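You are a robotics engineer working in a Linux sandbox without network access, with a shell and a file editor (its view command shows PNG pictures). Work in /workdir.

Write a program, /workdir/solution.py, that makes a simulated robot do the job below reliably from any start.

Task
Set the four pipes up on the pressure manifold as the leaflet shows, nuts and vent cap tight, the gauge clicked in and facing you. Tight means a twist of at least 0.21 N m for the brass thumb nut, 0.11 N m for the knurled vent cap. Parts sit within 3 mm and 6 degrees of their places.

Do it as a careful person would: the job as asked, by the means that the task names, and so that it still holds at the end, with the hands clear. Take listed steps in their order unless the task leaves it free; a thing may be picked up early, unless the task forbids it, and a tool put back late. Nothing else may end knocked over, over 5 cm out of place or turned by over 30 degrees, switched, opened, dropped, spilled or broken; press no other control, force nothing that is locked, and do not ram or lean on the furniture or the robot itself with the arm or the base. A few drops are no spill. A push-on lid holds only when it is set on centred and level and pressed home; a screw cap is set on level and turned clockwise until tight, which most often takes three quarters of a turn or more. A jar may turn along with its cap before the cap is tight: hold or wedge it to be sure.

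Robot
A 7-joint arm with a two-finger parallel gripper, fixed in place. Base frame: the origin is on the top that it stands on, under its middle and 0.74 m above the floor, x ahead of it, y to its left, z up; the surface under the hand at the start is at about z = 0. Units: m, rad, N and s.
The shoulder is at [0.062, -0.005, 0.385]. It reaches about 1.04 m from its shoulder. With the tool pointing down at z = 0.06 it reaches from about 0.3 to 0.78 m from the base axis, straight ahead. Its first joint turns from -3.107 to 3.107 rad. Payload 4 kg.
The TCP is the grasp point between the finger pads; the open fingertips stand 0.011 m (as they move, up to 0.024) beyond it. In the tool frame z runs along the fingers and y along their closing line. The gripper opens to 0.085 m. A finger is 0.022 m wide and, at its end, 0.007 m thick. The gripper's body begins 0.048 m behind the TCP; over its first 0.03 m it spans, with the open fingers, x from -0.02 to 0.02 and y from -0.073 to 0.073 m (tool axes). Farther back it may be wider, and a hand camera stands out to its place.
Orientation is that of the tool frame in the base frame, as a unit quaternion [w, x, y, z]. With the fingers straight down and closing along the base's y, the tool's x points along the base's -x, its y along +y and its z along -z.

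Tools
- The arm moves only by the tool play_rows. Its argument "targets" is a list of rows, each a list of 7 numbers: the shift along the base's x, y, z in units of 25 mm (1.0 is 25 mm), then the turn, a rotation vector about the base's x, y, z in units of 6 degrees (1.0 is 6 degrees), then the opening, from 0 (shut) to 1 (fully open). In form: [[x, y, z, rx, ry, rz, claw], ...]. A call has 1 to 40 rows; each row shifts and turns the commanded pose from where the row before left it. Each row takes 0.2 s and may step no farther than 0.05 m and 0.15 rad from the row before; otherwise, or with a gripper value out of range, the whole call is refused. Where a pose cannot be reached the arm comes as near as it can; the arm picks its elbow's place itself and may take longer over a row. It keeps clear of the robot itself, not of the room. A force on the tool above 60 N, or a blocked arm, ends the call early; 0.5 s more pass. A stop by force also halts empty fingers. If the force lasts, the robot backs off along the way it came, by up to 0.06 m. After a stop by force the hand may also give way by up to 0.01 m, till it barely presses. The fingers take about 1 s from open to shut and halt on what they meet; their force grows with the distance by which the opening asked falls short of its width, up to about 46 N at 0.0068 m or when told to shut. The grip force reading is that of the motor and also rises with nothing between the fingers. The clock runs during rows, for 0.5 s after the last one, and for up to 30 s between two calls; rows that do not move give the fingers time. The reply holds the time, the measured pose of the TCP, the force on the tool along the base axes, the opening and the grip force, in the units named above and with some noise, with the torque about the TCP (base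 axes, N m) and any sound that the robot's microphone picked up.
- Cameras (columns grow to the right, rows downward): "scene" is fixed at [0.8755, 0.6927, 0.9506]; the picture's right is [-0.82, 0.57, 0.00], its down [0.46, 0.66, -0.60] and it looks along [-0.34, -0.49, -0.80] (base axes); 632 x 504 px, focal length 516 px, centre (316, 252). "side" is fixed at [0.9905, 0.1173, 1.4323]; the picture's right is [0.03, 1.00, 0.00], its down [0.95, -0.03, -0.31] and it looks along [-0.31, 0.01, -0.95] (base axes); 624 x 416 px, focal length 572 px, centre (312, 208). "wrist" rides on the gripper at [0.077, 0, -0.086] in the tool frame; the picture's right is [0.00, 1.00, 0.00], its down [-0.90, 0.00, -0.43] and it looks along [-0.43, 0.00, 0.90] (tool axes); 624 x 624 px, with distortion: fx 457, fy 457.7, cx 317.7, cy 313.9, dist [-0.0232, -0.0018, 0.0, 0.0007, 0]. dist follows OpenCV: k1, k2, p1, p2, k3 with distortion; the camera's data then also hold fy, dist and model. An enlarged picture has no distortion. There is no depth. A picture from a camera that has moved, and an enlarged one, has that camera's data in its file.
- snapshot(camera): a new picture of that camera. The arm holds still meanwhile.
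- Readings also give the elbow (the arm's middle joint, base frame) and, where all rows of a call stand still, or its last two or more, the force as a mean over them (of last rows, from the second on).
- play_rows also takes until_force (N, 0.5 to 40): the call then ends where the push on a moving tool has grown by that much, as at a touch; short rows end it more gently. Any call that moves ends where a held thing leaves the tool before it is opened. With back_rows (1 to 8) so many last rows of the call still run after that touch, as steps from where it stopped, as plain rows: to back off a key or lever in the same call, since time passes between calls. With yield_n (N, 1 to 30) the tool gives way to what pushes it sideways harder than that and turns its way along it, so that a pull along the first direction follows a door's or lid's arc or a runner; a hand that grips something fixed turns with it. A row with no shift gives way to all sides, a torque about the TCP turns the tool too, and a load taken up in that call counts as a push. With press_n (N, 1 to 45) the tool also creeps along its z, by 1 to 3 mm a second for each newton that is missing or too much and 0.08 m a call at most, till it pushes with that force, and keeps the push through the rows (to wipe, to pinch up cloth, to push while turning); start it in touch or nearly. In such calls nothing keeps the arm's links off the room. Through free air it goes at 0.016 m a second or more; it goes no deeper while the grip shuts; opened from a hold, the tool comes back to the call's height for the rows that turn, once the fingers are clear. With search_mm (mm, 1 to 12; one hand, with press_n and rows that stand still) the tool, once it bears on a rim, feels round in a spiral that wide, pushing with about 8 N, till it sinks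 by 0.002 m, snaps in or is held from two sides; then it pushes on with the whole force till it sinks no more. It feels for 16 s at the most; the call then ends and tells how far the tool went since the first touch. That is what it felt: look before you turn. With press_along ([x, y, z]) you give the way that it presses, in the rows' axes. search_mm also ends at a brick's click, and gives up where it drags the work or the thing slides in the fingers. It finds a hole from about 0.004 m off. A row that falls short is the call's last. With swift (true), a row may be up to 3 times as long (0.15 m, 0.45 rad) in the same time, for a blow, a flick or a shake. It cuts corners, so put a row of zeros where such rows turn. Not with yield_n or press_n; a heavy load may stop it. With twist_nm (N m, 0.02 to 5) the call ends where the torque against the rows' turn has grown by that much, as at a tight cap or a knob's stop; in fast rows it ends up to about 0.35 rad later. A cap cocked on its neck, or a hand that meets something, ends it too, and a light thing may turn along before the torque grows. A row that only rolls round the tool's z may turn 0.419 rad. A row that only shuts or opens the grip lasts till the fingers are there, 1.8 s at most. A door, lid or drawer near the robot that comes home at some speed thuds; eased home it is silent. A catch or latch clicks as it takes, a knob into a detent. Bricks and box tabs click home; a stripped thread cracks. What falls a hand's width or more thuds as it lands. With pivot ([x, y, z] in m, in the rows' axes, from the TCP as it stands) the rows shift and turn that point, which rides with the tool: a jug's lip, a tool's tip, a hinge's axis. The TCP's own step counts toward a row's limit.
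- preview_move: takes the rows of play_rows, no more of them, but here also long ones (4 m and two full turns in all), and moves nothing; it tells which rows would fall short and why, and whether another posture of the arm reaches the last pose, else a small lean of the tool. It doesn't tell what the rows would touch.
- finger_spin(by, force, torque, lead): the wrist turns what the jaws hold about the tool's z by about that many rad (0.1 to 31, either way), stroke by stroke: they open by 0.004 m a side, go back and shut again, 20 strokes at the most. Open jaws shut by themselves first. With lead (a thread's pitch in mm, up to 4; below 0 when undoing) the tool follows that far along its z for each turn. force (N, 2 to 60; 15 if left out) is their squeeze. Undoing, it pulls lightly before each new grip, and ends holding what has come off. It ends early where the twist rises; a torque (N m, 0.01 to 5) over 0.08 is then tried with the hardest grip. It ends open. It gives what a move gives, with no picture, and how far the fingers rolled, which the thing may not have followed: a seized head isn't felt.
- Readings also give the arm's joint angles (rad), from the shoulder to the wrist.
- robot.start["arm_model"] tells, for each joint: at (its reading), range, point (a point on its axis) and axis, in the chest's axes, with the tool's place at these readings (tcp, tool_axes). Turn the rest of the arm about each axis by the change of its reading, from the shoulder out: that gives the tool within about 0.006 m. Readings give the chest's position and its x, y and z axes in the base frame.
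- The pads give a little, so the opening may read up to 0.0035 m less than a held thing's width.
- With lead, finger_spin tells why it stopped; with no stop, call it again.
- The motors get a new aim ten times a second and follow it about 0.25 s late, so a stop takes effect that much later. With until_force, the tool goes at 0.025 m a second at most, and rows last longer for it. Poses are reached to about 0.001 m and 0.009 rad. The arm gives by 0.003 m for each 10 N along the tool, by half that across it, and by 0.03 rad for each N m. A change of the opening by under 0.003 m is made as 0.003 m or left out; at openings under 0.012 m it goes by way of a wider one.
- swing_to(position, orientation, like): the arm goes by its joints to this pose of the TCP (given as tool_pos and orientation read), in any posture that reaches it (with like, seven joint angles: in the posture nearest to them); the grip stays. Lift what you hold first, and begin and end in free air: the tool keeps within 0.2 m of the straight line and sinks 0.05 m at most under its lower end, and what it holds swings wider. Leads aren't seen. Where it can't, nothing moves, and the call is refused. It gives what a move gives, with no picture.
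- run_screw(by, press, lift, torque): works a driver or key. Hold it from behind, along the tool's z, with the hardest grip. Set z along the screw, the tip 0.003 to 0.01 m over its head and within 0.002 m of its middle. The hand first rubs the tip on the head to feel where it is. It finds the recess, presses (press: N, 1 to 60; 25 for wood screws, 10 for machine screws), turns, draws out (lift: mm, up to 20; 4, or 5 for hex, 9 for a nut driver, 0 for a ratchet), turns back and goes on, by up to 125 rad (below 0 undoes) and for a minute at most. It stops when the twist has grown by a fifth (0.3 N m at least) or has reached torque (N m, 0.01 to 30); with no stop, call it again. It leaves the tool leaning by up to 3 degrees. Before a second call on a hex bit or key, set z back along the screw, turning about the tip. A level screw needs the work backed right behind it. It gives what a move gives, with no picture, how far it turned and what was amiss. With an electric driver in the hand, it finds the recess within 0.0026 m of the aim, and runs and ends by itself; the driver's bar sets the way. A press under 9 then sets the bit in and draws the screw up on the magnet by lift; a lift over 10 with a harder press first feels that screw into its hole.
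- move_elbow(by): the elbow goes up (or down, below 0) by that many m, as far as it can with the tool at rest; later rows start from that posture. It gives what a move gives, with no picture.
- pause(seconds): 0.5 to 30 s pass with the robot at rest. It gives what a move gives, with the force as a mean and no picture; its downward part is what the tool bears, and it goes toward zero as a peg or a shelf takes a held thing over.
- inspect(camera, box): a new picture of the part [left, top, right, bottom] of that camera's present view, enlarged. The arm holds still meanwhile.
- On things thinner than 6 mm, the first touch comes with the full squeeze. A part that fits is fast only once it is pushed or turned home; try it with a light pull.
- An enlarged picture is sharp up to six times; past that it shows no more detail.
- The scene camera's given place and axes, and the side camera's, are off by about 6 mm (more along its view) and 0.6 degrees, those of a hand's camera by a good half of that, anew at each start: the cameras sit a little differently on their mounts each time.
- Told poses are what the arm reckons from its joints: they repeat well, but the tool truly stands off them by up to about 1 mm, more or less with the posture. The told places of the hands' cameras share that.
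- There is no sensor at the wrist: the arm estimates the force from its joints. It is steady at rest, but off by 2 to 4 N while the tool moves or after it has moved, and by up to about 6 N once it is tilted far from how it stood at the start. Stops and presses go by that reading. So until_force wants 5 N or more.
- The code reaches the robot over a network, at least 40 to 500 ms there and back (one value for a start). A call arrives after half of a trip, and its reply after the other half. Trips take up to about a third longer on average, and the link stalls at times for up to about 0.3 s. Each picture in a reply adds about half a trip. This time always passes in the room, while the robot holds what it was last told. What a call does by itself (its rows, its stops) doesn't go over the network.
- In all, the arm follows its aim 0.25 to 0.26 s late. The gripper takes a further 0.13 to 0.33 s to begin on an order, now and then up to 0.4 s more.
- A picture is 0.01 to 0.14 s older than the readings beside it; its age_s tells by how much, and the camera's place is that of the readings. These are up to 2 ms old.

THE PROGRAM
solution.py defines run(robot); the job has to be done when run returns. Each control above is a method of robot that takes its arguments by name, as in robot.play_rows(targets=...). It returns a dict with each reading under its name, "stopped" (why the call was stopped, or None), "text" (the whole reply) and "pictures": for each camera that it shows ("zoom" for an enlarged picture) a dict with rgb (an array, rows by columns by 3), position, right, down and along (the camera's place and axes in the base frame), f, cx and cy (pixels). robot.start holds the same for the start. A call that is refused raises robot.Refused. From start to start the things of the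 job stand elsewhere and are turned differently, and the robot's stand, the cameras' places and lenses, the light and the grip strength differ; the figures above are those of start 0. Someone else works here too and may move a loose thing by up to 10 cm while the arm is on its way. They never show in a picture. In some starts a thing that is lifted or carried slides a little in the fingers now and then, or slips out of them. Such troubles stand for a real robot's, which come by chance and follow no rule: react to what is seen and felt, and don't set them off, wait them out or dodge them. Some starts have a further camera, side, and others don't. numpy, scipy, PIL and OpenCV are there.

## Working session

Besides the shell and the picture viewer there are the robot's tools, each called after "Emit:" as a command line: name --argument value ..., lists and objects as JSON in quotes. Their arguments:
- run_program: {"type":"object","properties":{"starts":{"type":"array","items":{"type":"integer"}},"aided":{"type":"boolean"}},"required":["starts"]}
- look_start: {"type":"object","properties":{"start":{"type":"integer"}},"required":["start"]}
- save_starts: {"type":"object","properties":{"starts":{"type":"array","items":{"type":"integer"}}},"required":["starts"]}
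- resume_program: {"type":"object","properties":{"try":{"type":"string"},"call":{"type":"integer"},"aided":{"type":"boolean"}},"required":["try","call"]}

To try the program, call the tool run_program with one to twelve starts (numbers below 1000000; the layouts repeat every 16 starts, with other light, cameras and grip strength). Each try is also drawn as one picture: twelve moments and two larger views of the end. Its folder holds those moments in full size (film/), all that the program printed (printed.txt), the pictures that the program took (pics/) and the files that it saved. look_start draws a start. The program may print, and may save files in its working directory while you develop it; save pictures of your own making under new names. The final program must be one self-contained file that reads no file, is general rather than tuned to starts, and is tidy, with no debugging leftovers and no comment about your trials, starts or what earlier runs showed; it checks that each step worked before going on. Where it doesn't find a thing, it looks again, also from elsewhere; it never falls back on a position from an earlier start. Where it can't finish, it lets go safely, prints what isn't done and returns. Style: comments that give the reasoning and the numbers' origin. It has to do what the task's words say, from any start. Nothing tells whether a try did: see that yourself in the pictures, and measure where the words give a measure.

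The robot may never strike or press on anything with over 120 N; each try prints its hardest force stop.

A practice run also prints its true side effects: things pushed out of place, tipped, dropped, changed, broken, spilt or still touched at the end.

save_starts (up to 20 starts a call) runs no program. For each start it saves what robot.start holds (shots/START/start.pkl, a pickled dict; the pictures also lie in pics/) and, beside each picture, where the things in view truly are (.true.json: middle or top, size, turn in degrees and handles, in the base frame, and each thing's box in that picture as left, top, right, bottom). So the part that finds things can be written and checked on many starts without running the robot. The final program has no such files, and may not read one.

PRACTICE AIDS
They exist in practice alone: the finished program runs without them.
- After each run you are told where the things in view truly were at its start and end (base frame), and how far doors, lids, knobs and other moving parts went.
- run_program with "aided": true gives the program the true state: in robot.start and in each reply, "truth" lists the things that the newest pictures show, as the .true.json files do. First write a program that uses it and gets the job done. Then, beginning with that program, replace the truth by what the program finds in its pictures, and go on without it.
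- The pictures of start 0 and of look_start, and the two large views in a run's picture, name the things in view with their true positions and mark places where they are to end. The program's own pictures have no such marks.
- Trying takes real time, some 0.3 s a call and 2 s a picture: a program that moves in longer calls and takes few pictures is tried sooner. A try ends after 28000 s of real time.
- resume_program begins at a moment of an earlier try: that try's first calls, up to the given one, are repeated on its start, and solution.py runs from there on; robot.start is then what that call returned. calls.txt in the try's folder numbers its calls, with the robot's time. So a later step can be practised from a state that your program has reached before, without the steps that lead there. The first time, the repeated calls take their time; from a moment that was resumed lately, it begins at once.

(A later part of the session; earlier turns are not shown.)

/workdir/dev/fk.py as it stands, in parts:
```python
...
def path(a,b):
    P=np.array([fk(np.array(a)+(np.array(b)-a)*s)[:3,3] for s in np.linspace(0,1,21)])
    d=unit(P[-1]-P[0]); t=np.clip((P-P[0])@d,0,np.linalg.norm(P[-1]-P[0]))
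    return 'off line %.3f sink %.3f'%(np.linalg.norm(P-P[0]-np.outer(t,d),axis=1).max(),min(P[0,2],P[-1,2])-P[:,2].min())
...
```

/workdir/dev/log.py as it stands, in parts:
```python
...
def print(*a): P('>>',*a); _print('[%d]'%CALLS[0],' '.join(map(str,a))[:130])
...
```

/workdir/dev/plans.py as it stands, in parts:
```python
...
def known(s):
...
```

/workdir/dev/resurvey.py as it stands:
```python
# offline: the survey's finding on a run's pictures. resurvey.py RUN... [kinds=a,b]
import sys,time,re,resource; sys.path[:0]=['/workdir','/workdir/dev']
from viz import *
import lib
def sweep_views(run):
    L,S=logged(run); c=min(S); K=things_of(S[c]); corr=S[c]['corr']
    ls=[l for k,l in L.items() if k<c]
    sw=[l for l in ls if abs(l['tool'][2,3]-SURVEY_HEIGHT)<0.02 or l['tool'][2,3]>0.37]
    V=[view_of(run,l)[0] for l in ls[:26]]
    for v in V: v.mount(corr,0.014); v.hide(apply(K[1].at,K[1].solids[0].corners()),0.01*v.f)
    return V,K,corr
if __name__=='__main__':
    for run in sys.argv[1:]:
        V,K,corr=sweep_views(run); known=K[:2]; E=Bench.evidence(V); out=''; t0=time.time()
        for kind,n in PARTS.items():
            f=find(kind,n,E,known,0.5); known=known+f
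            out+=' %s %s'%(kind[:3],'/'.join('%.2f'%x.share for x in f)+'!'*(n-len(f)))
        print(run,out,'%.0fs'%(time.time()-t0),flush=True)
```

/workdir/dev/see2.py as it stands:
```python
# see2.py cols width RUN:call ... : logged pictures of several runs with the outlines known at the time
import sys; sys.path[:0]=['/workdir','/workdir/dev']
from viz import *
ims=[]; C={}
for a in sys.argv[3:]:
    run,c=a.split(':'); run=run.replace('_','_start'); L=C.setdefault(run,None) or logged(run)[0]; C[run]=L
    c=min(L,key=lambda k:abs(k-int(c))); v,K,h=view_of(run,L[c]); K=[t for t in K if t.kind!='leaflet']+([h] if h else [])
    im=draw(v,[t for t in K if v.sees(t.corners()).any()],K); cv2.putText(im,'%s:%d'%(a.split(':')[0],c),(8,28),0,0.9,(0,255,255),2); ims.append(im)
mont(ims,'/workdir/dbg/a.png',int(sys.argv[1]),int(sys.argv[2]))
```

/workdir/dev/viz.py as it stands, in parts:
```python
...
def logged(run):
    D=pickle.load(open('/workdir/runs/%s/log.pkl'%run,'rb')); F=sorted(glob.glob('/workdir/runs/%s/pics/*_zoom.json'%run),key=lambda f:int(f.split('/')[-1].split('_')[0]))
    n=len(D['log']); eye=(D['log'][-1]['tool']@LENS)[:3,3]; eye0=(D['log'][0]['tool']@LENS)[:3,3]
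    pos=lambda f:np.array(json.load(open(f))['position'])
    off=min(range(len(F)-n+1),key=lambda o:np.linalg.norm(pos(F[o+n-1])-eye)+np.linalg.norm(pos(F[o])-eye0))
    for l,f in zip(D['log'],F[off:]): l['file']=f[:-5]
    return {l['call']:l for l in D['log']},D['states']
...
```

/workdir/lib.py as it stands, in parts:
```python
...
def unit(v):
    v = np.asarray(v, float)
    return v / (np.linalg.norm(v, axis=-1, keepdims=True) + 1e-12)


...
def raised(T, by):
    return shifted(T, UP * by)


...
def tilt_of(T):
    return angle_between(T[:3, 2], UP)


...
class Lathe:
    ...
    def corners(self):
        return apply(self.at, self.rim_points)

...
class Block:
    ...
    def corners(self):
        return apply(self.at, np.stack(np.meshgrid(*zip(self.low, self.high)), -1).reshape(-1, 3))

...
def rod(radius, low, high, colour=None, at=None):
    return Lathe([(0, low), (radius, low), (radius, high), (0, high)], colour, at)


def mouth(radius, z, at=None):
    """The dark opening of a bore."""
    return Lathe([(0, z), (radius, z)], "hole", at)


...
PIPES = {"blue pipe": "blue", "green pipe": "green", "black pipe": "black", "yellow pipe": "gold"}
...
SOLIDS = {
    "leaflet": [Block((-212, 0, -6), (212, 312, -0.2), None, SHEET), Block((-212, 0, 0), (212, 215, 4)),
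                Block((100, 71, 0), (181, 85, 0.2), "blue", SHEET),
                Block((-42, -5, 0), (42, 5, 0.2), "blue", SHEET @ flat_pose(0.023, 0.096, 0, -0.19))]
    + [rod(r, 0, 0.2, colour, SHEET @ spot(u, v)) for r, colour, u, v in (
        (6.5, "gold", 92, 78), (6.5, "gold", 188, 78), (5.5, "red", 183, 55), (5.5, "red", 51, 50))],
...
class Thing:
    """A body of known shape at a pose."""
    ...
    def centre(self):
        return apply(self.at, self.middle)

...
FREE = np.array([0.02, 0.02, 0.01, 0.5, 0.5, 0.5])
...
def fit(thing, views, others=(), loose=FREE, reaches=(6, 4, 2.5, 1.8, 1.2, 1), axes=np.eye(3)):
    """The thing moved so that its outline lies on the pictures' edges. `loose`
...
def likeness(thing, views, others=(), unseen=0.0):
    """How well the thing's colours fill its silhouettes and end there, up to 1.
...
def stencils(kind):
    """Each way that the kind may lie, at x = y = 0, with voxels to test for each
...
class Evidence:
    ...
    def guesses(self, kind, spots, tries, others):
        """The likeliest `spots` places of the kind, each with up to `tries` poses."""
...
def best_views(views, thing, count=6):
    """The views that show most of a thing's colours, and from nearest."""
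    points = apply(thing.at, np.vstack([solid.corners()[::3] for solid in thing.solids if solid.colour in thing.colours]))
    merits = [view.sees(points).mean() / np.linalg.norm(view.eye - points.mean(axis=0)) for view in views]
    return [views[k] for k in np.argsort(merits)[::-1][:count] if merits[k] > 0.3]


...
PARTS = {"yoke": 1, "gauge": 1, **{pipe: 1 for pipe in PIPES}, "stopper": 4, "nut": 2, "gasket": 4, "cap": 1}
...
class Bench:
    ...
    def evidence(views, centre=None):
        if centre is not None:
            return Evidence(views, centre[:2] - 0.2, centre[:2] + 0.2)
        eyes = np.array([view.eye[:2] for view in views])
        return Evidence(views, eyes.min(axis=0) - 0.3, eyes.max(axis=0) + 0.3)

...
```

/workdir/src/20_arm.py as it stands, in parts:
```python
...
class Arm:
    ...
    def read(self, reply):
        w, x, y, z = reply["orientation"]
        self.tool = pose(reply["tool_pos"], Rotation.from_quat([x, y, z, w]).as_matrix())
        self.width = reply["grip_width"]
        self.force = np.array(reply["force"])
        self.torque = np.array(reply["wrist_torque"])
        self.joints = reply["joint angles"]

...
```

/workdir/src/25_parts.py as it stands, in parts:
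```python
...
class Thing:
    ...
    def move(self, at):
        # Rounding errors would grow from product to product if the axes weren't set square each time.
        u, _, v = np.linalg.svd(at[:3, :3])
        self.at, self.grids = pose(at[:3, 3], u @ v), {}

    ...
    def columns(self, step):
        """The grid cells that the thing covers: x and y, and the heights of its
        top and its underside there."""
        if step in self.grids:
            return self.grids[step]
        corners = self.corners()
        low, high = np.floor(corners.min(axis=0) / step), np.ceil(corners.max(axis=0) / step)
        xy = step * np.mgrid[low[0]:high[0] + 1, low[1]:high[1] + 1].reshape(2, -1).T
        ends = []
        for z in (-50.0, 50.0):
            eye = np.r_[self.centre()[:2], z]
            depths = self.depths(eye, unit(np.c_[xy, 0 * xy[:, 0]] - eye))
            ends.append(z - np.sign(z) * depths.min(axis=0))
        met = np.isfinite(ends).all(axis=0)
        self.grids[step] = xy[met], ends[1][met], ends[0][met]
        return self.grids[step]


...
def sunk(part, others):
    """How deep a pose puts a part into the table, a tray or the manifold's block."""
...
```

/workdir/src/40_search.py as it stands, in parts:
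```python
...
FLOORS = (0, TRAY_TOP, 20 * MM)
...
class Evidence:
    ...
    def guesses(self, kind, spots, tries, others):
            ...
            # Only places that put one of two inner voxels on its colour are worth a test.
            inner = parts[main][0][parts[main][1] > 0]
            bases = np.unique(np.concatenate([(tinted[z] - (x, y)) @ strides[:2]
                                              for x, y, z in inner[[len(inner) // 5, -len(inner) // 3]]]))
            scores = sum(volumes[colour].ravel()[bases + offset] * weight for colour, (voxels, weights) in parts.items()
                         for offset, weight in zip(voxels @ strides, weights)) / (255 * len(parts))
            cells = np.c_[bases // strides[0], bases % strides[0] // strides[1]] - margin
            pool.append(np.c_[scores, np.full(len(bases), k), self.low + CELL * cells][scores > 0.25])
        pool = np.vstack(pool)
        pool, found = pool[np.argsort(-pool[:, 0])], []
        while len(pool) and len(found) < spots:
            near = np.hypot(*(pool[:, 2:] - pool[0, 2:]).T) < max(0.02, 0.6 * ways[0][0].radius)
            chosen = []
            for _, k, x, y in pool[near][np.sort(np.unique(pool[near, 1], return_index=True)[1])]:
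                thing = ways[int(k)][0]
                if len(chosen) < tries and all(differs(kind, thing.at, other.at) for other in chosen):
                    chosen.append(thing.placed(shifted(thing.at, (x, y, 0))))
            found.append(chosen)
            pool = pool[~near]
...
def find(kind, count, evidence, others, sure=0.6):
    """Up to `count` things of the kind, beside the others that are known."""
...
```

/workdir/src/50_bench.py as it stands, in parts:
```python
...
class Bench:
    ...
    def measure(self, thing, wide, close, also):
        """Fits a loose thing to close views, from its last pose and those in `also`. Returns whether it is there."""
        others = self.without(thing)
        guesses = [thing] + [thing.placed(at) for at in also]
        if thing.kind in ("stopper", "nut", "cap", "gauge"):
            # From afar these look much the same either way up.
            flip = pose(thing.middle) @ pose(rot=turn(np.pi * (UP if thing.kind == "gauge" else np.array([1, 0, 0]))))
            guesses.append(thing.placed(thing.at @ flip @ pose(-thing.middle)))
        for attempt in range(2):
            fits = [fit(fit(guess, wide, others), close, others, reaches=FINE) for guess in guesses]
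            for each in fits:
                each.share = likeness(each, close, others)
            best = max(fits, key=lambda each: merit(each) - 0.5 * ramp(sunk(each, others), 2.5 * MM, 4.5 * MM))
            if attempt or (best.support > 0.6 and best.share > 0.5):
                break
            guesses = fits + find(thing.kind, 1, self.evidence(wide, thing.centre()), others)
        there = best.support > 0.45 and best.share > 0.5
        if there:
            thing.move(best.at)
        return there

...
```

```bash
cd /workdir; cut -c1-170 runs/043_start7/dev.txt | tail -62; echo; grep -v "in hand" runs/043_start2/dev.txt | cut -c1-150 | tail -32; echo; grep -B6 -A3 "no room" runs/043_start31/dev.txt | cut -c1-150
```

```text
[121 149s] found 21 True manifold z 0.7
[121 149s]    manifold off 1.1 sup 0.65
[121 149s] == survey (real 143 cpu 40 rss 335)
[130 159s] examined gasket [395.1, -186.0, 21.6] tilt 0.4 err [0.1, -1.0, -0.4] tilt 0
[140 186s]   pushed, opening 52.0
[150 196s]   track gasket tray [-0.4, -0.3] 0.15 sup 0.72
[150 196s] examined gasket [399.2, -215.4, 16.0] tilt 22.3 err [0.2, -0.4, 0.0] tilt 22
[150 196s]   plan gasket lean 11 gap 7.0 > lean 30 goal
[162 212s]   in hand gasket w 6.0 moved [-0.1, 0.3, -0.5] [-0.1, 0.2, -0.1] sup 0.82
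[167 222s]   in hand gasket w 5.6 moved [0.3, 0.3, 0.0] [-0.1, 0.4, -0.0] sup 0.72
[171 230s]   in hand gasket w 5.6 moved [-0.1, -0.1, -0.2] [-0.1, -0.0, -0.0] sup 0.75
[186 247s] examined gasket [608.4, 63.9, 1.6] tilt 0.2 err [0.4, -1.1, -0.4] tilt 0
[186 247s]   plan gasket lean 30 gap 7.0 > lean 30 goal
[192 260s]   TRUTH new place black test pipe [683.0, 112.0, 48.0] tilt 20
[193 261s]   TRUTH new place black test pipe [962.0, 417.0, -675.0] tilt 161
[193 261s]   SOUND [('heard', 'thud')]
[194 263s]   TRUTH new place black test pipe [1099.0, 566.0, -724.0] tilt 90
[194 263s]   SOUND [('heard', 'thud')]
[199 270s]   in hand gasket w 5.2 moved [-0.1, 0.6, -0.4] [-0.1, 0.4, -0.0] sup 0.76
[203 276s]   in hand gasket w 5.2 moved [0.2, 0.2, -0.2] [-0.1, 0.0, -0.0] sup 0.76
[207 284s]   in hand gasket w 5.2 moved [0.1, -0.1, 0.0] [-0.1, 0.2, -0.0] sup 0.76
[221 300s] examined gasket [609.1, 64.5, 1.4] tilt 0.4 err [0.1, -0.5, -0.6] tilt 0
[221 300s]   plan gasket lean 30 gap 7.0 > lean 30 goal
[236 321s]   in hand gasket w 5.6 moved [-1.6, 0.9, -1.5] [-0.1, 0.3, -0.0] sup 0.72
[241 336s]   in hand gasket w 5.6 moved [1.1, -0.4, 0.8] [-0.1, -0.0, -0.0] sup 0.76
[245 344s]   in hand gasket w 5.2 moved [-0.9, -0.3, -0.5] [-0.0, 0.1, -0.0] sup 0.73
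[261 363s] examined gasket [608.0, 64.3, 1.8] tilt 0.2 err [0.0, -0.7, -0.2] tilt 0
[261 363s]   plan gasket lean 30 gap 7.0 > lean 30 goal
[272 383s]   in hand gasket w 4.8 moved [-1.7, 0.1, -1.1] [-0.1, 0.0, -0.0] sup 0.78
[277 391s]   in hand gasket w 4.8 moved [0.2, -0.3, 0.2] [-0.1, 0.4, -0.0] sup 0.76
[281 399s]   in hand gasket w 4.8 moved [0.0, 0.4, -0.0] [-0.1, 0.2, -0.0] sup 0.79
[297 417s] examined gasket [608.7, 63.4, 1.8] tilt 0.2 err [-0.3, -1.6, -0.2] tilt 0
[297 417s]   plan gasket lean 30 gap 7.0 > lean 30 goal
[309 439s]   in hand gasket w 4.8 moved [-0.3, -0.0, -0.1] [-0.1, 0.6, -0.0] sup 0.78
[314 446s]   in hand gasket w 4.8 moved [0.2, 0.1, 0.0] [-0.1, 0.1, -0.0] sup 0.76
[318 455s]   in hand gasket w 4.8 moved [-0.3, 0.0, -0.1] [-0.1, 0.3, -0.0] sup 0.79
[333 472s] examined gasket [608.7, 63.9, 1.9] tilt 0.1 err [0.7, -1.1, -0.1] tilt 0
[333 472s]   plan gasket lean 30 gap 7.0 > lean 30 goal
[349 497s]   in hand gasket w 4.8 moved [-0.2, 0.3, -0.0] [-0.1, 0.7, -0.0] sup 0.76
[353 504s]   in hand gasket w 4.8 moved [-0.3, -0.0, -0.1] [-0.1, 0.3, -0.0] sup 0.79
[356 511s]   STOP row 3: the held thing left the tool F [0.1, 1.9, 0.1]
[356 511s] >> the arm stopped: stopped in row 3: the held thing left the tool; the commanded pose is now the measured one
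[356 511s] RECOVER held gasket w 0.0 tool [621.0, 72.0, 82.0]
[368 524s]   NOT THERE gasket [607.6, 63.9, 1.6] err [58.6, 19.9, -15.4] tilt 117
[383 542s] FIND NEAR False gasket [607.6, 63.9, 1.6] tilt 0.3 err [58.6, 19.9, -15.4] tilt 117
[567 696s] >> GIVING UP the gasket is nowhere to be seen

[137 182s]   pushed, opening 52.0
[145 190s] examined gasket [778.0, 56.1, 16.5] tilt 22.3 err [1.0, 0.1, 0.5] tilt 22
[145 190s]   plan gasket lean 11 gap 7.0 > lean 30 goal
[180 241s] examined gasket [596.3, 251.7, 2.3] tilt 0.1 err [1.3, 0.7, 0.3] tilt 0
[180 241s]   plan gasket lean 30 gap 7.0 > lean 30 goal
[219 301s] examined gasket [596.8, 252.3, 2.2] tilt 0.2 err [0.8, 0.3, 0.2] tilt 0
[219 301s]   plan gasket lean 30 gap 7.0 > lean 30 goal
[257 368s] examined gasket [596.2, 251.5, 1.9] tilt 0.3 err [1.2, 0.5, -0.1] tilt 0
[257 368s]   plan gasket lean 30 gap 7.0 > lean 30 goal
[297 425s] examined gasket [596.4, 251.3, 1.9] tilt 0.4 err [0.4, 0.3, -0.1] tilt 0
[297 425s]   plan gasket lean 30 gap 7.0 > lean 30 goal
[332 486s] examined gasket [595.9, 252.3, 1.9] tilt 0.4 err [0.9, 0.3, -0.1] tilt 0
[332 486s]   plan gasket lean 30 gap 7.0 > lean 30 goal
[347 518s]   STOP row 1: the held thing left the tool F [1.2, 0.8, -0.5]
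[347 518s]   SOUND [('heard', 'thud')]
[347 518s] >> the arm stopped: stopped in row 1: the held thing left the tool; the commanded pose is now the measured one
[347 518s] RECOVER held gasket w 0.0 tool [546.0, 97.0, 136.0]
[348 520s]   TRUTH new place flat gasket [596.0, -21.0, 7.0] tilt 162
[358 534s]   track manifold [-0.0, 0.1] -0.03 sup 0.65
[358 534s]   NOT THERE gasket [560.9, 100.0, 1.6] err [-35.1, 121.0, -5.4] tilt 162
[374 560s] FIND NEAR True gasket [597.2, -20.8, 7.5] tilt 18.0 err [1.2, 0.2, 0.5] tilt 162
[382 568s] examined gasket [597.0, -20.8, 7.2] tilt 17.5 err [1.0, 0.2, 0.2] tilt 162
[382 568s]   plan gasket lean 13 gap 7.0 > lean 30 goal
[391 585s]   STOP row 5: the held thing left the tool F [0.1, -1.1, -1.7]
[391 585s] >> the arm stopped: stopped in row 5: the held thing left the tool; the commanded pose is now the measured one
[391 585s] RECOVER held gasket w 0.0 tool [582.0, -30.0, 59.0]
[402 598s] examined gasket [598.6, -24.3, 8.1] tilt 20.3 err [1.6, -0.3, 0.1] tilt 160
[402 598s]   plan gasket lean 11 gap 7.0 > lean 30 goal
[436 658s] examined gasket [596.9, 251.6, 2.3] tilt 0.2 err [0.9, -0.4, 0.3] tilt 180
[436 658s]   plan gasket lean 30 gap 7.0 > lean 30 goal
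[478 732s] examined gasket [597.1, 252.7, 2.3] tilt 0.1 err [1.1, 0.7, -2.7] tilt 178
[478 732s] >> 5.2/5.2 4.9/4.9 4.9/4.9 4.9/4.9 4.9/4.9 X X 5.6/5.6 4.9/4.9

[302 517s]   plan gasket lean 30 gap 7.0 > lean 30 goal
[313 542s]   in hand gasket w 4.8 moved [0.1, 0.8, 0.2] [0.1, 0.0, 0.0] sup 0.75
[317 551s]   in hand gasket w 4.8 moved [-0.2, 0.2, -0.2] [0.1, -0.0, 0.0] sup 0.72
[322 569s]   in hand gasket w 4.8 moved [-0.8, -0.1, -0.6] [0.1, 0.3, 0.0] sup 0.75
[340 594s] examined gasket [616.2, 242.5, 1.2] tilt 0.8 err [0.2, -0.5, -0.8] tilt 0
[340 594s]   plan gasket None
[340 594s] >> there is no room to grip the gasket
[340 594s] RECOVER held None w 85.2 tool [643.0, 229.0, 144.0]
[350 608s] examined gasket [616.2, 242.7, 1.4] tilt 0.9 err [0.2, -0.3, -0.6] tilt 0
[350 608s]   plan gasket lean 29 gap 7.0 > lean 30 goal
```

View /workdir/runs/043_start7/film.png

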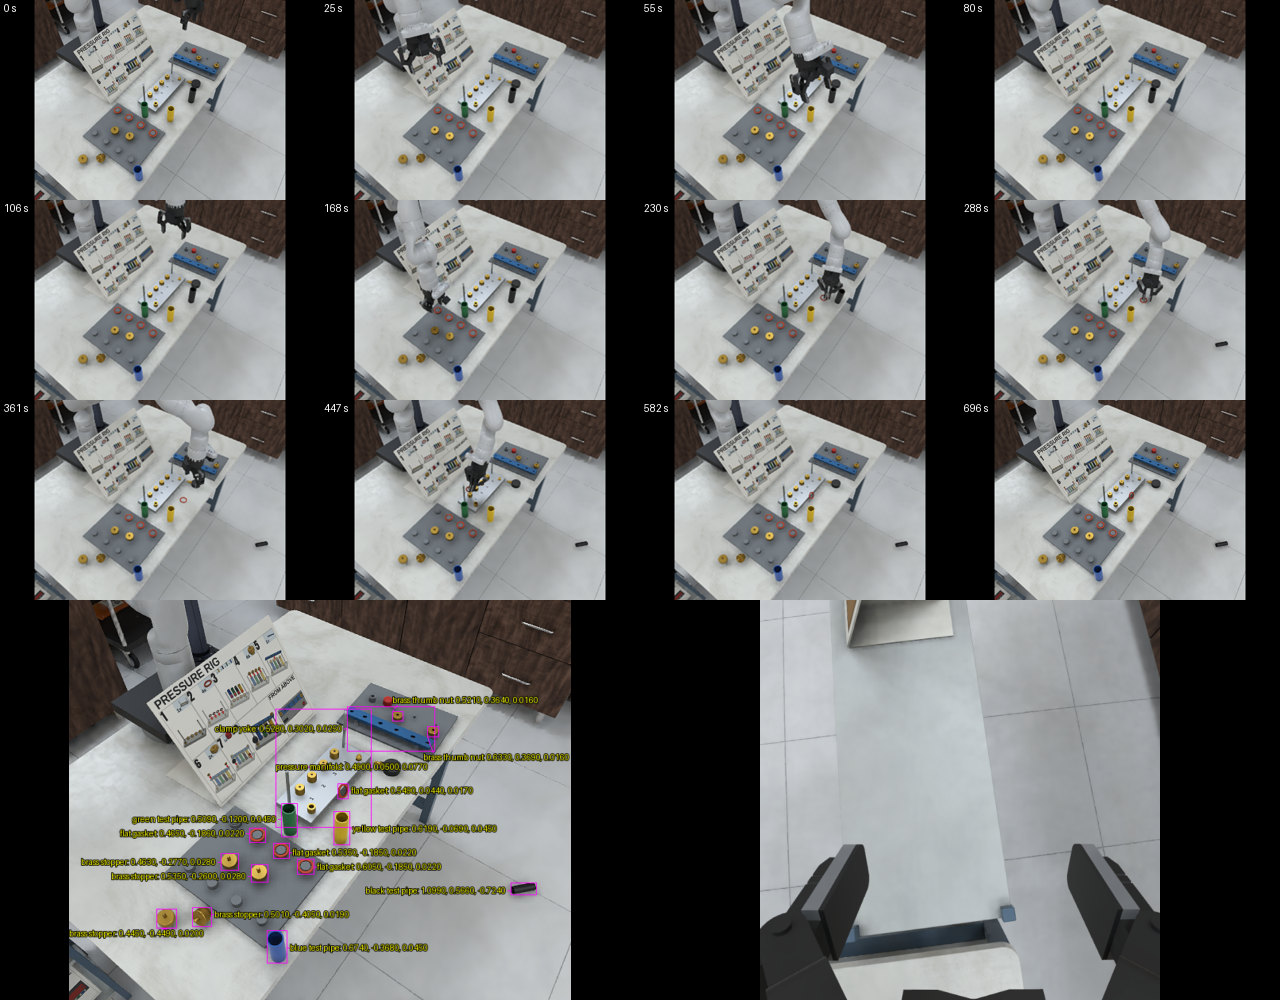

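```bash
cd /workdir && python - <<'E'
import sys; sys.path[:0]=['/workdir','/workdir/dev']
from viz import *
L,S=logged('043_start7')
for c in (121,):
    for k,a,s in S[c]['things']:
        t=Thing(k,np.array(a)); print(k,(t.centre()*1e3).round(0),'tilt %.0f'%np.degrees(tilt_of(t.at)))
print(sorted(L)[30:60])
E
python dev/moves.py 043_start7 186 194; sed -n 1,94p src/40_search.py; python dev/see2.py 3 600 043_7:181 043_7:185 043_7:190
```

```text
manifold [490.  49.  78.] tilt 0
leaflet [218.  35. 135.] tilt 0
yoke [528. 301.  25.] tilt 0
gauge [594. 187.   9.] tilt 91
blue pipe [ 674. -369.   44.] tilt 0
green pipe [ 509. -121.   45.] tilt 0
black pipe [ 68. 154.  36.] tilt 123
yellow pipe [620. -70.  44.] tilt 0
stopper [ 445. -450.   20.] tilt 1
stopper [ 501. -406.   19.] tilt 61
stopper [ 463. -277.   26.] tilt 0
stopper [ 535. -261.   26.] tilt 1
nut [633. 368.  15.] tilt 1
nut [521. 363.  15.] tilt 1
gasket [ 535. -186.   21.] tilt 1
gasket [ 465. -186.   21.] tilt 1
gasket [ 605. -186.   22.] tilt 1
gasket [ 395. -186.   22.] tilt 1
cap [465. 404.  18.] tilt 0
gasket tray [ 500. -261.   12.] tilt 0
yoke tray [523. 365.  13.] tilt 0
[110, 114, 117, 121, 125, 126, 129, 130, 134, 144, 145, 149, 150, 155, 162, 167, 171, 180, 181, 185, 186, 191, 199, 203, 207, 215, 216, 220, 221, 226]
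187 preview [623.0, 91.5, 143.9] lean -0.01 0.00 roll 0.89 w 85.2 F [-0.1, 1.0, -0.9] q  n 27
188 play_ro [622.3, 72.9, 134.7] lean -0.51 -0.11 roll -1.36 w 19.6 F [-0.9, 1.8, 1.4] q  n 26
189 move_el [622.3, 72.8, 134.3] lean -0.51 -0.11 roll -1.36 w 20.0 F [-0.7, 2.1, 0.7] q  0.3 n 0
190 play_ro [621.4, 72.8, 67.6] lean -0.51 -0.10 roll -1.36 w 19.6 F [0.3, 1.1, 1.0] q  12 n 3
192 play_ro [621.1, 72.3, 57.3] lean -0.51 -0.10 roll -1.36 w 20.0 F [-0.5, 1.5, 1.0] q  n 1
193 play_ro [621.8, 73.8, 57.9] lean -0.52 -0.10 roll -1.37 w 19.6 F [0.0, 1.9, -0.5] q  n 3
194 play_ro [621.3, 73.2, 57.4] lean -0.51 -0.11 roll -1.36 w 19.6 F [1.1, 2.2, 0.0] q  n 3
# ---------------------------------------------------------------------------
# Finding things
# ---------------------------------------------------------------------------

TRAY_TOP = 8 * MM
# The table, a tray, and the pegs' ledges, which are as high as the manifold's block.
FLOORS = (0, TRAY_TOP, 20 * MM)
# How each kind may lie: tilts (degrees), the number of headings to try for a
# tilted or oblong one, and the heights of what may bear it.
RESTS = {"leaflet": ([0], 120, [0]), "manifold": ([0], 120, [0]), "yoke": ([0], 120, FLOORS),
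         "gasket": ([0, 25], 8, FLOORS), "stopper": ([0, 61, 139], 12, FLOORS),
         "nut": ([0, 45, 90, 135, 180], 8, FLOORS), "cap": ([0, 45, 90, 180], 8, FLOORS), "gauge": ([90, -90], 18, FLOORS)}
RESTS.update({pipe: ([0, 90], 48, FLOORS) for pipe in PIPES})
OBLONG = ("leaflet", "manifold", "yoke", "gauge")
CELL, LAYER, LAYERS = 3 * MM, 4 * MM, 30


def resting(thing, rot, x, y, floor):
    """The thing turned by rot, its centre over x, y, lying on a floor."""
    turned = thing.placed(pose(rot=rot))
    centre = turned.centre()
    return thing.placed(pose((x - centre[0], y - centre[1], floor - turned.corners()[:, 2].min()), rot))


@functools.lru_cache(None)
def stencils(kind):
    """Each way that the kind may lie, at x = y = 0, with voxels to test for each
    of its colours: their indices and weights, plus within it, minus around it."""
    tilts, headings, floors = RESTS[kind]
    model, found = Thing(kind, np.eye(4)), []
    for tilt, floor in itertools.product(tilts, floors):
        round_one = tilt % 180 == 0 and kind not in OBLONG
        for yaw in np.linspace(0, 2 * np.pi, 1 if round_one else headings, endpoint=False):
            thing = resting(model, turn(UP * yaw) @ turn((np.radians(tilt), 0, 0)), 0, 0, floor)
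            parts = {}
            for colour in thing.colours:
                xy, top, under = thing.only(colour).columns(CELL)
                inner = np.vstack([np.c_[xy, under + share * (top - under)] for share in (0.3, 0.7)])
                ring = np.vstack([inner + (a * CELL, b * CELL, 0) for a, b in ((2, 0), (-2, 0), (0, 2), (0, -2))])
                ring = ring[cKDTree(xy).query(ring[:, :2])[0] > 1.2 * CELL]
                inner, ring = (p[::len(p) // 70 + 1] for p in (inner, ring))
                parts[colour] = (np.round(np.r_[inner, ring] / (CELL, CELL, LAYER)).astype(int),
                                 np.r_[np.full(len(inner), 1 / len(inner)), np.full(len(ring), -0.7 / len(ring))])
            found.append((thing, parts))
    return found


class Evidence:
    """For each voxel over the table and each colour: the share of the views of
    that voxel that show the colour there. Only a real body gets it from all of
    them; colours on the floor or the shelves fall on different voxels."""

    def __init__(self, views, low, high):
        self.views, self.low = views, np.array(low, float)
        self.shape = tuple(np.ceil((np.array(high) - low) / CELL).astype(int))
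        self.volumes = {}
        self.count = np.stack([np.uint8(np.maximum(layer / 255, 1.7) * 4) for layer in self.cast(view.free for view in views)], -1)

    def cast(self, maps):
        """Layer by layer, the sum of the views' maps as they fall on the voxels."""
        maps = [cv2.GaussianBlur(image, (0, 0), 0.002 * view.f) for view, image in zip(self.views, maps)]
        for k in range(LAYERS):
            total = np.zeros(self.shape, np.float32)
            grid = np.array([[0, CELL, self.low[0]], [CELL, 0, self.low[1]], [0, 0, k * LAYER], [0, 0, 1]])
            for view, image in zip(self.views, maps):
                lens = np.array([[view.f, 0, view.centre[0]], [0, view.f, view.centre[1]], [0, 0, 1]]) @ view.back[:3]
                total += cv2.warpPerspective(image, lens @ grid, self.shape[::-1], flags=cv2.INTER_LINEAR | cv2.WARP_INVERSE_MAP)
            yield total

    def volume(self, colour):
        """The shares for one colour, as bytes."""
        if colour not in self.volumes:
            votes = self.cast(view.colour(colour) & view.free for view in self.views)
            self.volumes = dict(list(self.volumes.items())[-2:])
            self.volumes[colour] = np.stack([np.uint8(np.minimum(4 * layer / self.count[..., k], 255))
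                                             for k, layer in enumerate(votes)], -1)
        return self.volumes[colour]

    def unexplained(self, colour, others):
        """The volume of a colour, less what lies in or under known things of that colour."""
        volume = self.volume(colour).copy()
        for other in others:
            if colour in other.colours and other.kind in (*PARTS, "manifold"):
                xy, top, _ = other.only(colour).columns(CELL)
                cells = np.round((xy - self.low) / CELL + 1e-6).astype(int)
                within = ((cells >= 0) & (cells < self.shape)).all(axis=1)
                volume[tuple(cells[within].T)] *= np.arange(LAYERS) * LAYER > top[within, None] + LAYER
        return volume

    def guesses(self, kind, spots, tries, others):
        """The likeliest `spots` places of the kind, each with up to `tries` poses."""
        ways = stencils(kind)
        margin = 2 * int(ways[0][0].radius / CELL) + 6
        volumes = {colour: np.pad(self.unexplained(colour, others), ((margin, margin), (margin, margin), (0, 0))) for colour in ways[0][1]}
```

View /workdir/dbg/a.png

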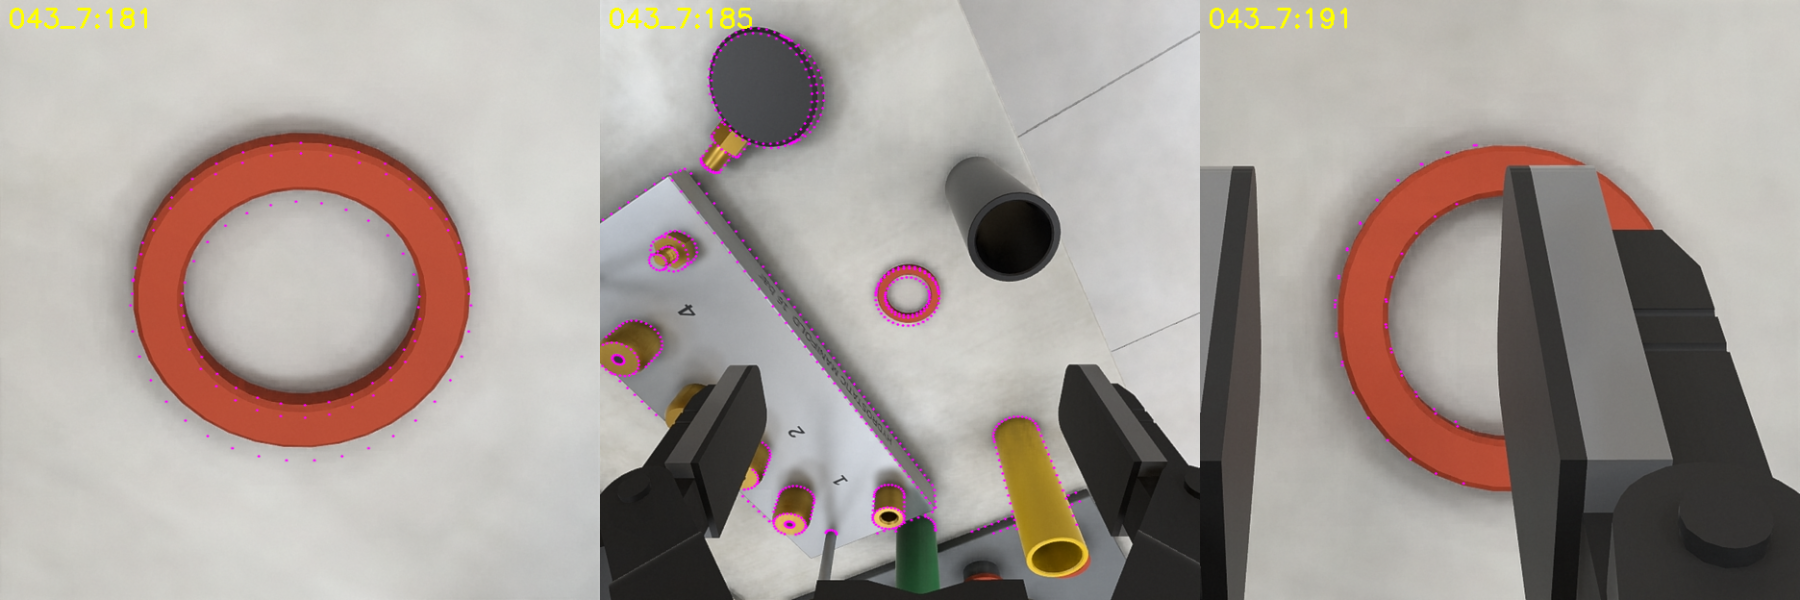

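```bash
cd /workdir && cat src/30_view.py; cat > dev/cands.py <<'E'
# cands.py KIND RUN...: the survey's candidates for a kind, old and new pipe model
import sys; sys.path[:0]=['/workdir','/workdir/dev']
from resurvey import *
kind=sys.argv[1]
for run in sys.argv[2:]:
    V,K,corr=sweep_views(run); E=Bench.evidence(V); order=list(PARTS); known=K[:2]+[t for t in K[2:] if t.kind in order[:order.index(kind)]]
    new=SOLIDS[kind]
    for tag,sol in (('new',new),('old',[rod(16,0,90,PIPES[kind]),mouth(13.3,90.1),mouth(13.3,-0.1)])):
        SOLIDS[kind]=sol; stencils.cache_clear(); out=[]
        for gs in E.guesses(kind,8,5,known):
            views=best_views(V,gs[0])
            if len(views)<2: continue
            fs=[fit(g,views,known,FREE) for g in gs]
            for f in fs: f.share=likeness(f,views,known)
            f=max(fs,key=merit); out.append('%s t%.0f sh %.2f sup %.2f low %.0f n%d'%((f.centre()*1e3).round().tolist(),np.degrees(tilt_of(f.at)),f.share,f.support,f.corners()[:,2].min()*1e3,len(views)))
        print(run,tag,*out,sep='\n    ')
    SOLIDS[kind]=new
E
python dev/cands.py "black pipe" 043_start7
```

```text
# ---------------------------------------------------------------------------
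# Pictures
# ---------------------------------------------------------------------------

# Each hue is a sector in the plane of log(R/G) and log(B/G): its middle and
# half width (degrees), and how far from grey it begins. The pipes' walls
# mirror the table and go pale, hence the low figures for green and blue.
HUES = {"gold": (280, 15, 0.2), "red": (350, 24, 0.2), "green": (210, 22, 0.09), "blue": (132, 24, 0.13)}
# Grey things are told by the brightness under which they lie; the table is 1.
SHADES = {"black": 0.44, "grey": 0.72}


def sample(image, at):
    """An image's values at pixel places, 0 outside it. Images of bytes stand for 0 to 1."""
    values = ndimage.map_coordinates(image, [at[..., 1], at[..., 0]], np.float32, order=1)
    return values / 255 if image.dtype == np.uint8 else values


class View:
    """One undistorted picture from the wrist camera."""

    def __init__(self, picture, tool, width, white=None):
        self.told = pose(picture["position"], Rotation.from_matrix(
            np.c_[picture["right"], picture["down"], picture["along"]]).as_matrix())
        self.tool, self.width = tool, width
        self.f = picture["f"]
        self.centre = np.array([picture["cx"], picture["cy"]]) - 0.5
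        self.rgb = picture["rgb"]
        self.size = np.array(self.rgb.shape[1::-1])
        grey = self.rgb[::4, ::4].reshape(-1, 3).astype(np.float32)
        grey = grey[np.ptp(grey, axis=1) <= 0.2 * grey.max(axis=1) + 8]
        self.white = np.median(grey[grey.sum(1) >= np.percentile(grey.sum(1), 60)], axis=0) if white is None else white
        self.maps = {}
        self.mount(np.eye(4), 0.03)

    def mount(self, correction, margin=0.012):
        """Corrects the camera's told place, and masks the hand with a margin (rad)."""
        self.camera = self.told @ correction
        self.eye, self.back = self.camera[:3, 3], inverse(self.camera)
        self.free = np.full(self.size[::-1], 255, np.uint8)
        for solid in hand_solids(self.width):
            self.hide(apply(self.tool, solid.corners()), margin * self.f)

    def project(self, points):
        local = apply(self.back, points)
        return self.centre + self.f * local[..., :2] / np.maximum(local[..., 2:], 0.005)

    def rays(self, pixels):
        return unit(np.c_[(pixels - self.centre) / self.f, np.ones(len(pixels))]) @ self.camera[:3, :3].T

    def hide(self, corners, margin):
        """Marks the picture of a convex body as telling nothing."""
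        hull = cv2.convexHull(np.round(self.project(corners)).clip(-9000, 9000).astype(np.int32))
        cv2.fillConvexPoly(self.free, hull, 0)
        cv2.polylines(self.free, [hull], True, 0, 1 + 2 * int(margin))

    def sees(self, points):
        return sample(self.free, self.project(points)) > 0.5

    @functools.lru_cache(6)
    def light(self):
        """The picture with its grain smoothed and the table's colour as 1."""
        return cv2.GaussianBlur(self.rgb.astype(np.float32) / self.white, (0, 0), 0.6)

    def colour(self, name):
        """How surely each pixel has that colour."""
        if name not in self.maps:
            red, green, blue = cv2.split(self.light())
            strength, hue = cv2.cartToPolar(*(np.log((c + 0.06) / (green + 0.06)) for c in (red, blue)), angleInDegrees=True)
            if name in HUES:
                middle, half, least = HUES[name]
                sure = ramp(strength, least, 2 * least) * ramp(180 - np.abs(np.abs(hue - middle) - 180), half + 8, half)
            else:
                sure = ramp((red + green + blue) / 3, SHADES[name] + 0.05, SHADES[name] - 0.05) * ramp(strength, 0.3, 0.2)
            self.maps[name] = np.uint8(255 * sure)
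        return self.maps[name]
043_start7
    new
    [123.0, 145.0, 23.0] t62 sh 0.88 sup 0.25 low -12 n3
    [83.0, 141.0, 15.0] t57 sh 0.92 sup 0.36 low -22 n3
    [-0.0, 149.0, 28.0] t118 sh 0.89 sup 0.28 low -7 n4
    [82.0, 154.0, 36.0] t58 sh 0.91 sup 0.36 low -1 n4
    [66.0, 185.0, 32.0] t89 sh 0.93 sup 0.17 low 16 n4
    [48.0, 178.0, 21.0] t84 sh 0.92 sup 0.14 low 0 n3
    [68.0, 154.0, 36.0] t57 sh 0.91 sup 0.30 low -2 n4
    [-60.0, 171.0, 33.0] t82 sh 0.93 sup 0.24 low 11 n2
043_start7
    old
    [642.0, 84.0, 44.0] t0 sh 0.72 sup 0.84 low -1 n6
    [112.0, 139.0, 20.0] t93 sh 0.94 sup 0.10 low 2 n3
    [83.0, 142.0, 16.0] t123 sh 0.92 sup 0.27 low -22 n3
    [6.0, 141.0, 15.0] t109 sh 0.92 sup 0.19 low -15 n3
    [81.0, 154.0, 37.0] t122 sh 0.91 sup 0.32 low -0 n4
    [65.0, 185.0, 30.0] t89 sh 0.93 sup 0.14 low 13 n4
    [48.0, 178.0, 21.0] t81 sh 0.92 sup 0.15 low -2 n3
    [67.0, 154.0, 36.0] t123 sh 0.91 sup 0.27 low -1 n4
```

```bash
cd /workdir && python - <<'E'
p='/workdir/src/25_parts.py'; s=open(p).read()
s=s.replace('''        ends = []
        for z in (-50.0, 50.0):
            eye = np.r_[self.centre()[:2], z]
            depths = self.depths(eye, unit(np.c_[xy, 0 * xy[:, 0]] - eye))''','''        ends, body = [], Thing(self.kind, self.at, [rod(16, 0, 90)]) if self.kind in PIPES else self
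        for z in (-50.0, 50.0):
            eye = np.r_[self.centre()[:2], z]
            depths = body.depths(eye, unit(np.c_[xy, 0 * xy[:, 0]] - eye))''')
s=s.replace('''        top and its underside there."""''','''        top and its underside there. A pipe counts as solid."""''')
open(p,'w').write(s)
p='/workdir/src/40_search.py'; s=open(p).read()
s=s.replace('''"gasket": ([0, 25], 8, FLOORS)''','''"gasket": ([0, 25, 55, 80], 12, FLOORS)''')
s=s.replace('''        pool = np.vstack(pool)
''','''        pool = np.vstack(pool)
        pool = pool[np.hypot(*pool[:, 2:].T) > STAND]
''')
s=s.replace('''CELL, LAYER, LAYERS =''','''# The robot's stand is black and reaches about this far from its axis. The arm can't grip there.
STAND = 0.22
CELL, LAYER, LAYERS =''')
open(p,'w').write(s)
p='/workdir/src/50_bench.py'; s=open(p).read()
s=s.replace('''        if there:
            thing.move(best.at)
        return there''','''        if there:
            thing.move(raised(best.at, max(sunk(best, others), 0)))
        return there''')
open(p,'w').write(s)
E
python build.py dev/t_all.py
cat > dev/resurvey2.py <<'E'
# offline: the survey's finding on runs' pictures, against the true places
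import sys,time; sys.path[:0]=['/workdir','/workdir/dev']
from resurvey import *
for run in sys.argv[1:]:
    V,K,corr=sweep_views(run); known=K[:2]; E=Bench.evidence(V); out=''; t0=time.time()
    for kind,n in PARTS.items():
        f=find(kind,n,E,known,0.5); known=known+f
        d=[min([np.linalg.norm(x.centre()-k.centre()) for k in K if k.kind==kind] or [9]) for x in f]
        if f: out+=' %s %.2f/%.2f'%(kind[:3],min(x.share for x in f),min(x.support for x in f))
        out+='!'*(n-len(f))+''.join(' <%s %.0f>'%((x.centre()*1e3).round().tolist(),1e3*e) for x,e in zip(f,d) if e>0.004)
        if kind in ('black pipe','gauge'):
            g=find(kind,1,E,known,0.5)
            if g: out+=' (next %.2f/%.2f %s)'%(g[0].share,g[0].support,(g[0].centre()[:2]*1e3).round().tolist())
    print(run.replace('start',''),out,'r %.2f'%min(np.hypot(*k.centre()[:2]) for k in known[:1]+known[2:]),'%.0fs'%(time.time()-t0),flush=True)
E
R=($(ls runs | grep -E "^(038|041|040|043)_")); echo ${#R[@]}; export OMP_NUM_THREADS=1 OPENBLAS_NUM_THREADS=1; (timeout 560 python dev/resurvey2.py ${R[@]:0:15} > dbg/rs_a.txt 2>&1 &); timeout 560 python dev/resurvey2.py ${R[@]:15} > dbg/rs_b.txt 2>&1; cat dbg/rs_a.txt dbg/rs_b.txt
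```

```text
29
038_0  yok 1.00/0.73 gau 0.93/0.63 blu 0.99/0.77 gre 0.97/0.74 bla 0.84/0.75 yel 0.99/0.65 sto 0.97/0.61 nut 0.96/0.60 gas 0.96/0.65 cap 0.99/0.84 r 0.30 29s
038_1  yok 1.00/0.72 gau 0.92/0.61 (next 0.55/0.10 [436.0, -253.0]) blu 0.92/0.72 gre 0.95/0.72 bla 0.88/0.70 (next 0.85/0.11 [91.0, 188.0]) yel 0.98/0.83 sto 0.96/0.61 nut 0.96/0.58 gas 0.96/0.69 cap 0.99/0.60 r 0.44 27s
038_10  yok 1.00/0.73 gau 0.96/0.64 blu 0.92/0.74 gre 0.95/0.78 bla 0.86/0.72 (next 0.88/0.12 [96.0, 180.0]) yel 0.93/0.78 sto 0.96/0.61 nut 0.96/0.62 gas 0.96/0.66 cap 0.99/0.85 r 0.44 24s
038_12  yok 1.00/0.73 gau 0.94/0.67 blu 0.90/0.75 gre 0.95/0.71 bla 0.73/0.74 (next 0.95/0.11 [105.0, 189.0]) yel 0.93/0.75 sto 0.94/0.29 nut 0.95/0.59 gas 0.96/0.67 cap 0.99/0.83 r 0.40 24s
038_4  yok 1.00/0.65 gau 0.93/0.50 blu 0.93/0.59 gre 0.93/0.56 bla 0.67/0.42 (next 0.88/0.07 [92.0, 192.0]) yel 0.91/0.54 sto 0.89/0.55 nut 0.95/0.50 gas 0.94/0.70 cap 0.98/0.70 r 0.38 25s
038_5  yok 1.00/0.75 gau 0.91/0.60 blu 0.92/0.75 gre 0.96/0.81 bla 0.94/0.56 yel 0.94/0.73 sto 0.93/0.41 nut 0.95/0.62 gas 0.96/0.69 cap 0.99/0.82 r 0.42 25s
038_6  yok 1.00/0.62 gau 0.94/0.52 blu 0.93/0.68 gre 0.95/0.66 bla 0.79/0.62 (next 0.84/0.07 [258.0, -92.0]) yel 0.92/0.67 sto 0.95/0.58 nut 0.95/0.58 gas 0.96/0.72 cap 0.98/0.70 r 0.34 23s
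038_9  yok 1.00/0.70 gau 0.87/0.59 blu 0.96/0.65 gre 0.95/0.64 bla 0.82/0.56 (next 0.73/0.07 [107.0, 195.0]) yel 0.93/0.65 sto 0.95/0.59 nut 0.96/0.55 gas 0.95/0.71 cap 0.99/0.75 r 0.49 25s
040_0  yok 1.00/0.73 gau 0.93/0.64 blu 0.99/0.78 gre 0.97/0.74 bla 0.84/0.75 yel 0.99/0.64 sto 0.96/0.61 nut 0.96/0.60 gas 0.96/0.68 cap 0.99/0.84 r 0.30 25s
040_1  yok 1.00/0.72 gau 0.92/0.62 (next 0.56/0.10 [435.0, -254.0]) blu 0.92/0.73 gre 0.95/0.72 bla 0.88/0.71 (next 0.79/0.09 [122.0, 181.0]) yel 0.97/0.83 sto 0.96/0.60 nut 0.96/0.58 gas 0.96/0.70 cap 0.99/0.82 r 0.44 27s
040_10  yok 1.00/0.74 gau 0.96/0.64 blu 0.92/0.74 gre 0.95/0.77 bla 0.86/0.71 (next 0.87/0.10 [97.0, 185.0]) yel 0.94/0.77 sto 0.96/0.60 nut 0.96/0.65 gas 0.96/0.67 cap 0.99/0.84 r 0.44 25s
040_25  yok 1.00/0.73 gau 0.96/0.60 blu 0.96/0.67 gre 0.96/0.67 bla 0.86/0.56 (next 0.77/0.09 [125.0, 163.0]) yel 0.92/0.69 sto 0.95/0.59 nut 0.96/0.55 gas 0.95/0.71 cap 0.99/0.59 r 0.49 27s
040_3  yok 1.00/0.76 gau 0.95/0.69 blu 0.95/0.79 gre 0.97/0.74 bla 0.86/0.74 yel 0.96/0.74 sto 0.97/0.61 nut 0.95/0.62 gas 0.96/0.70 cap 0.99/0.84 r 0.43 25s
040_9  yok 1.00/0.70 gau 0.87/0.59 blu 0.96/0.66 gre 0.95/0.64 bla 0.84/0.55 (next 0.88/0.07 [92.0, 181.0]) yel 0.93/0.67 sto 0.95/0.59 nut 0.96/0.55 gas 0.95/0.69 cap 0.99/0.76 r 0.49 28s
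041_18  yok 1.00/0.76 gau 0.97/0.68 blu 0.97/0.78 gre 0.97/0.81 bla 0.80/0.77 yel 0.95/0.77 sto 0.97/0.62 nut 0.96/0.64 gas 0.97/0.69 cap 0.99/0.82 r 0.46 22s
041_19  yok 1.00/0.69 gau 0.95/0.61 blu 0.94/0.68 gre 0.97/0.65 bla 0.84/0.58 yel 0.95/0.65 sto 0.96/0.59 nut 0.94/0.58 gas 0.96/0.72 cap 0.99/0.75 r 0.43 25s
041_23  yok 1.00/0.75 gau 0.96/0.63 blu 0.92/0.69 gre 0.95/0.67 bla 0.72/0.74 (next 0.90/0.18 [97.0, 188.0]) yel 0.93/0.71 sto 0.93/0.60 nut 0.96/0.58 gas 0.96/0.72 cap 0.99/0.82 r 0.44 25s
041_24  yok 1.00/0.74 gau 0.90/0.71 blu 0.93/0.77 gre 0.98/0.73 bla 0.83/0.71 (next 0.88/0.12 [109.0, 187.0]) yel 0.93/0.77 sto 0.94/0.31 nut 0.95/0.62 gas 0.96/0.66 cap 0.99/0.84 r 0.39 24s
041_27  yok 1.00/0.72 gau 0.93/0.58 blu 0.93/0.65 gre 0.96/0.63 bla 0.74/0.56 (next 0.91/0.17 [57.0, 205.0]) yel 0.99/0.64 sto 0.95/0.59 nut 0.96/0.54 gas 0.95/0.70 cap 0.99/0.59 r 0.39 26s
041_29  yok 1.00/0.77 gau 0.96/0.65 blu 0.99/0.78 gre 0.96/0.77 bla 0.73/0.79 (next 0.86/0.09 [111.0, 179.0]) yel 0.94/0.75 sto 0.97/0.61 nut 0.92/0.62 gas 0.96/0.70 cap 0.99/0.81 r 0.42 23s
041_30  yok 1.00/0.72 gau 0.96/0.56 blu 0.94/0.73 gre 0.99/0.66 bla 0.81/0.68 yel 0.93/0.73 sto 0.96/0.63 nut 0.93/0.61 gas 0.95/0.68 cap 0.99/0.79 r 0.33 26s
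041_31  yok 1.00/0.72 gau 0.95/0.64 blu 0.93/0.74 gre 0.97/0.66 bla 0.83/0.70 (next 0.91/0.11 [104.0, 183.0]) yel 0.94/0.73 sto 0.93/0.38 nut 0.96/0.63 gas 0.95/0.64 cap 0.99/0.84 r 0.33 24s
041_41  yok 1.00/0.76 gau 0.89/0.66 blu 0.96/0.73 gre 0.95/0.74 bla 0.85/0.69 (next 0.80/0.08 [94.0, 183.0]) yel 0.94/0.71 sto 0.96/0.62 nut 0.97/0.57 gas 0.96/0.70 cap 0.99/0.83 r 0.49 26s
041_42  yok 1.00/0.73 gau 0.96/0.64 blu 0.91/0.73 gre 0.95/0.77 bla 0.87/0.70 (next 0.78/0.13 [130.0, 158.0]) yel 0.93/0.76 sto 0.96/0.60 nut 0.96/0.64 gas 0.95/0.69 cap 0.99/0.84 r 0.44 26s
043_2  yok 1.00/0.71 gau 0.96/0.64 blu 0.97/0.74 gre 0.97/0.74 bla 0.82/0.68 <[648.0, 265.0, 45.0] 747> yel 0.94/0.70 sto 0.94/0.28 nut 0.96/0.61 gas 0.96/0.71 cap 0.99/0.79 r 0.46 25s
043_31  yok 1.00/0.73 gau 0.95/0.65 blu 0.93/0.74 gre 0.99/0.63 bla 0.83/0.70 (next 0.89/0.15 [106.0, 185.0]) yel 0.94/0.74 sto 0.93/0.28 nut 0.96/0.63 gas 0.94/0.66 cap 0.98/0.83 r 0.33 25s
043_7  yok 1.00/0.76 gau 0.97/0.66 blu 0.93/0.75 gre 0.95/0.71 bla 0.72/0.78 <[642.0, 84.0, 44.0] 578> (next 0.84/0.13 [127.0, 173.0]) yel 0.94/0.77 sto 0.94/0.61 nut 0.96/0.62 gas 0.96/0.67 cap 0.99/0.84 r 0.44 22s
```

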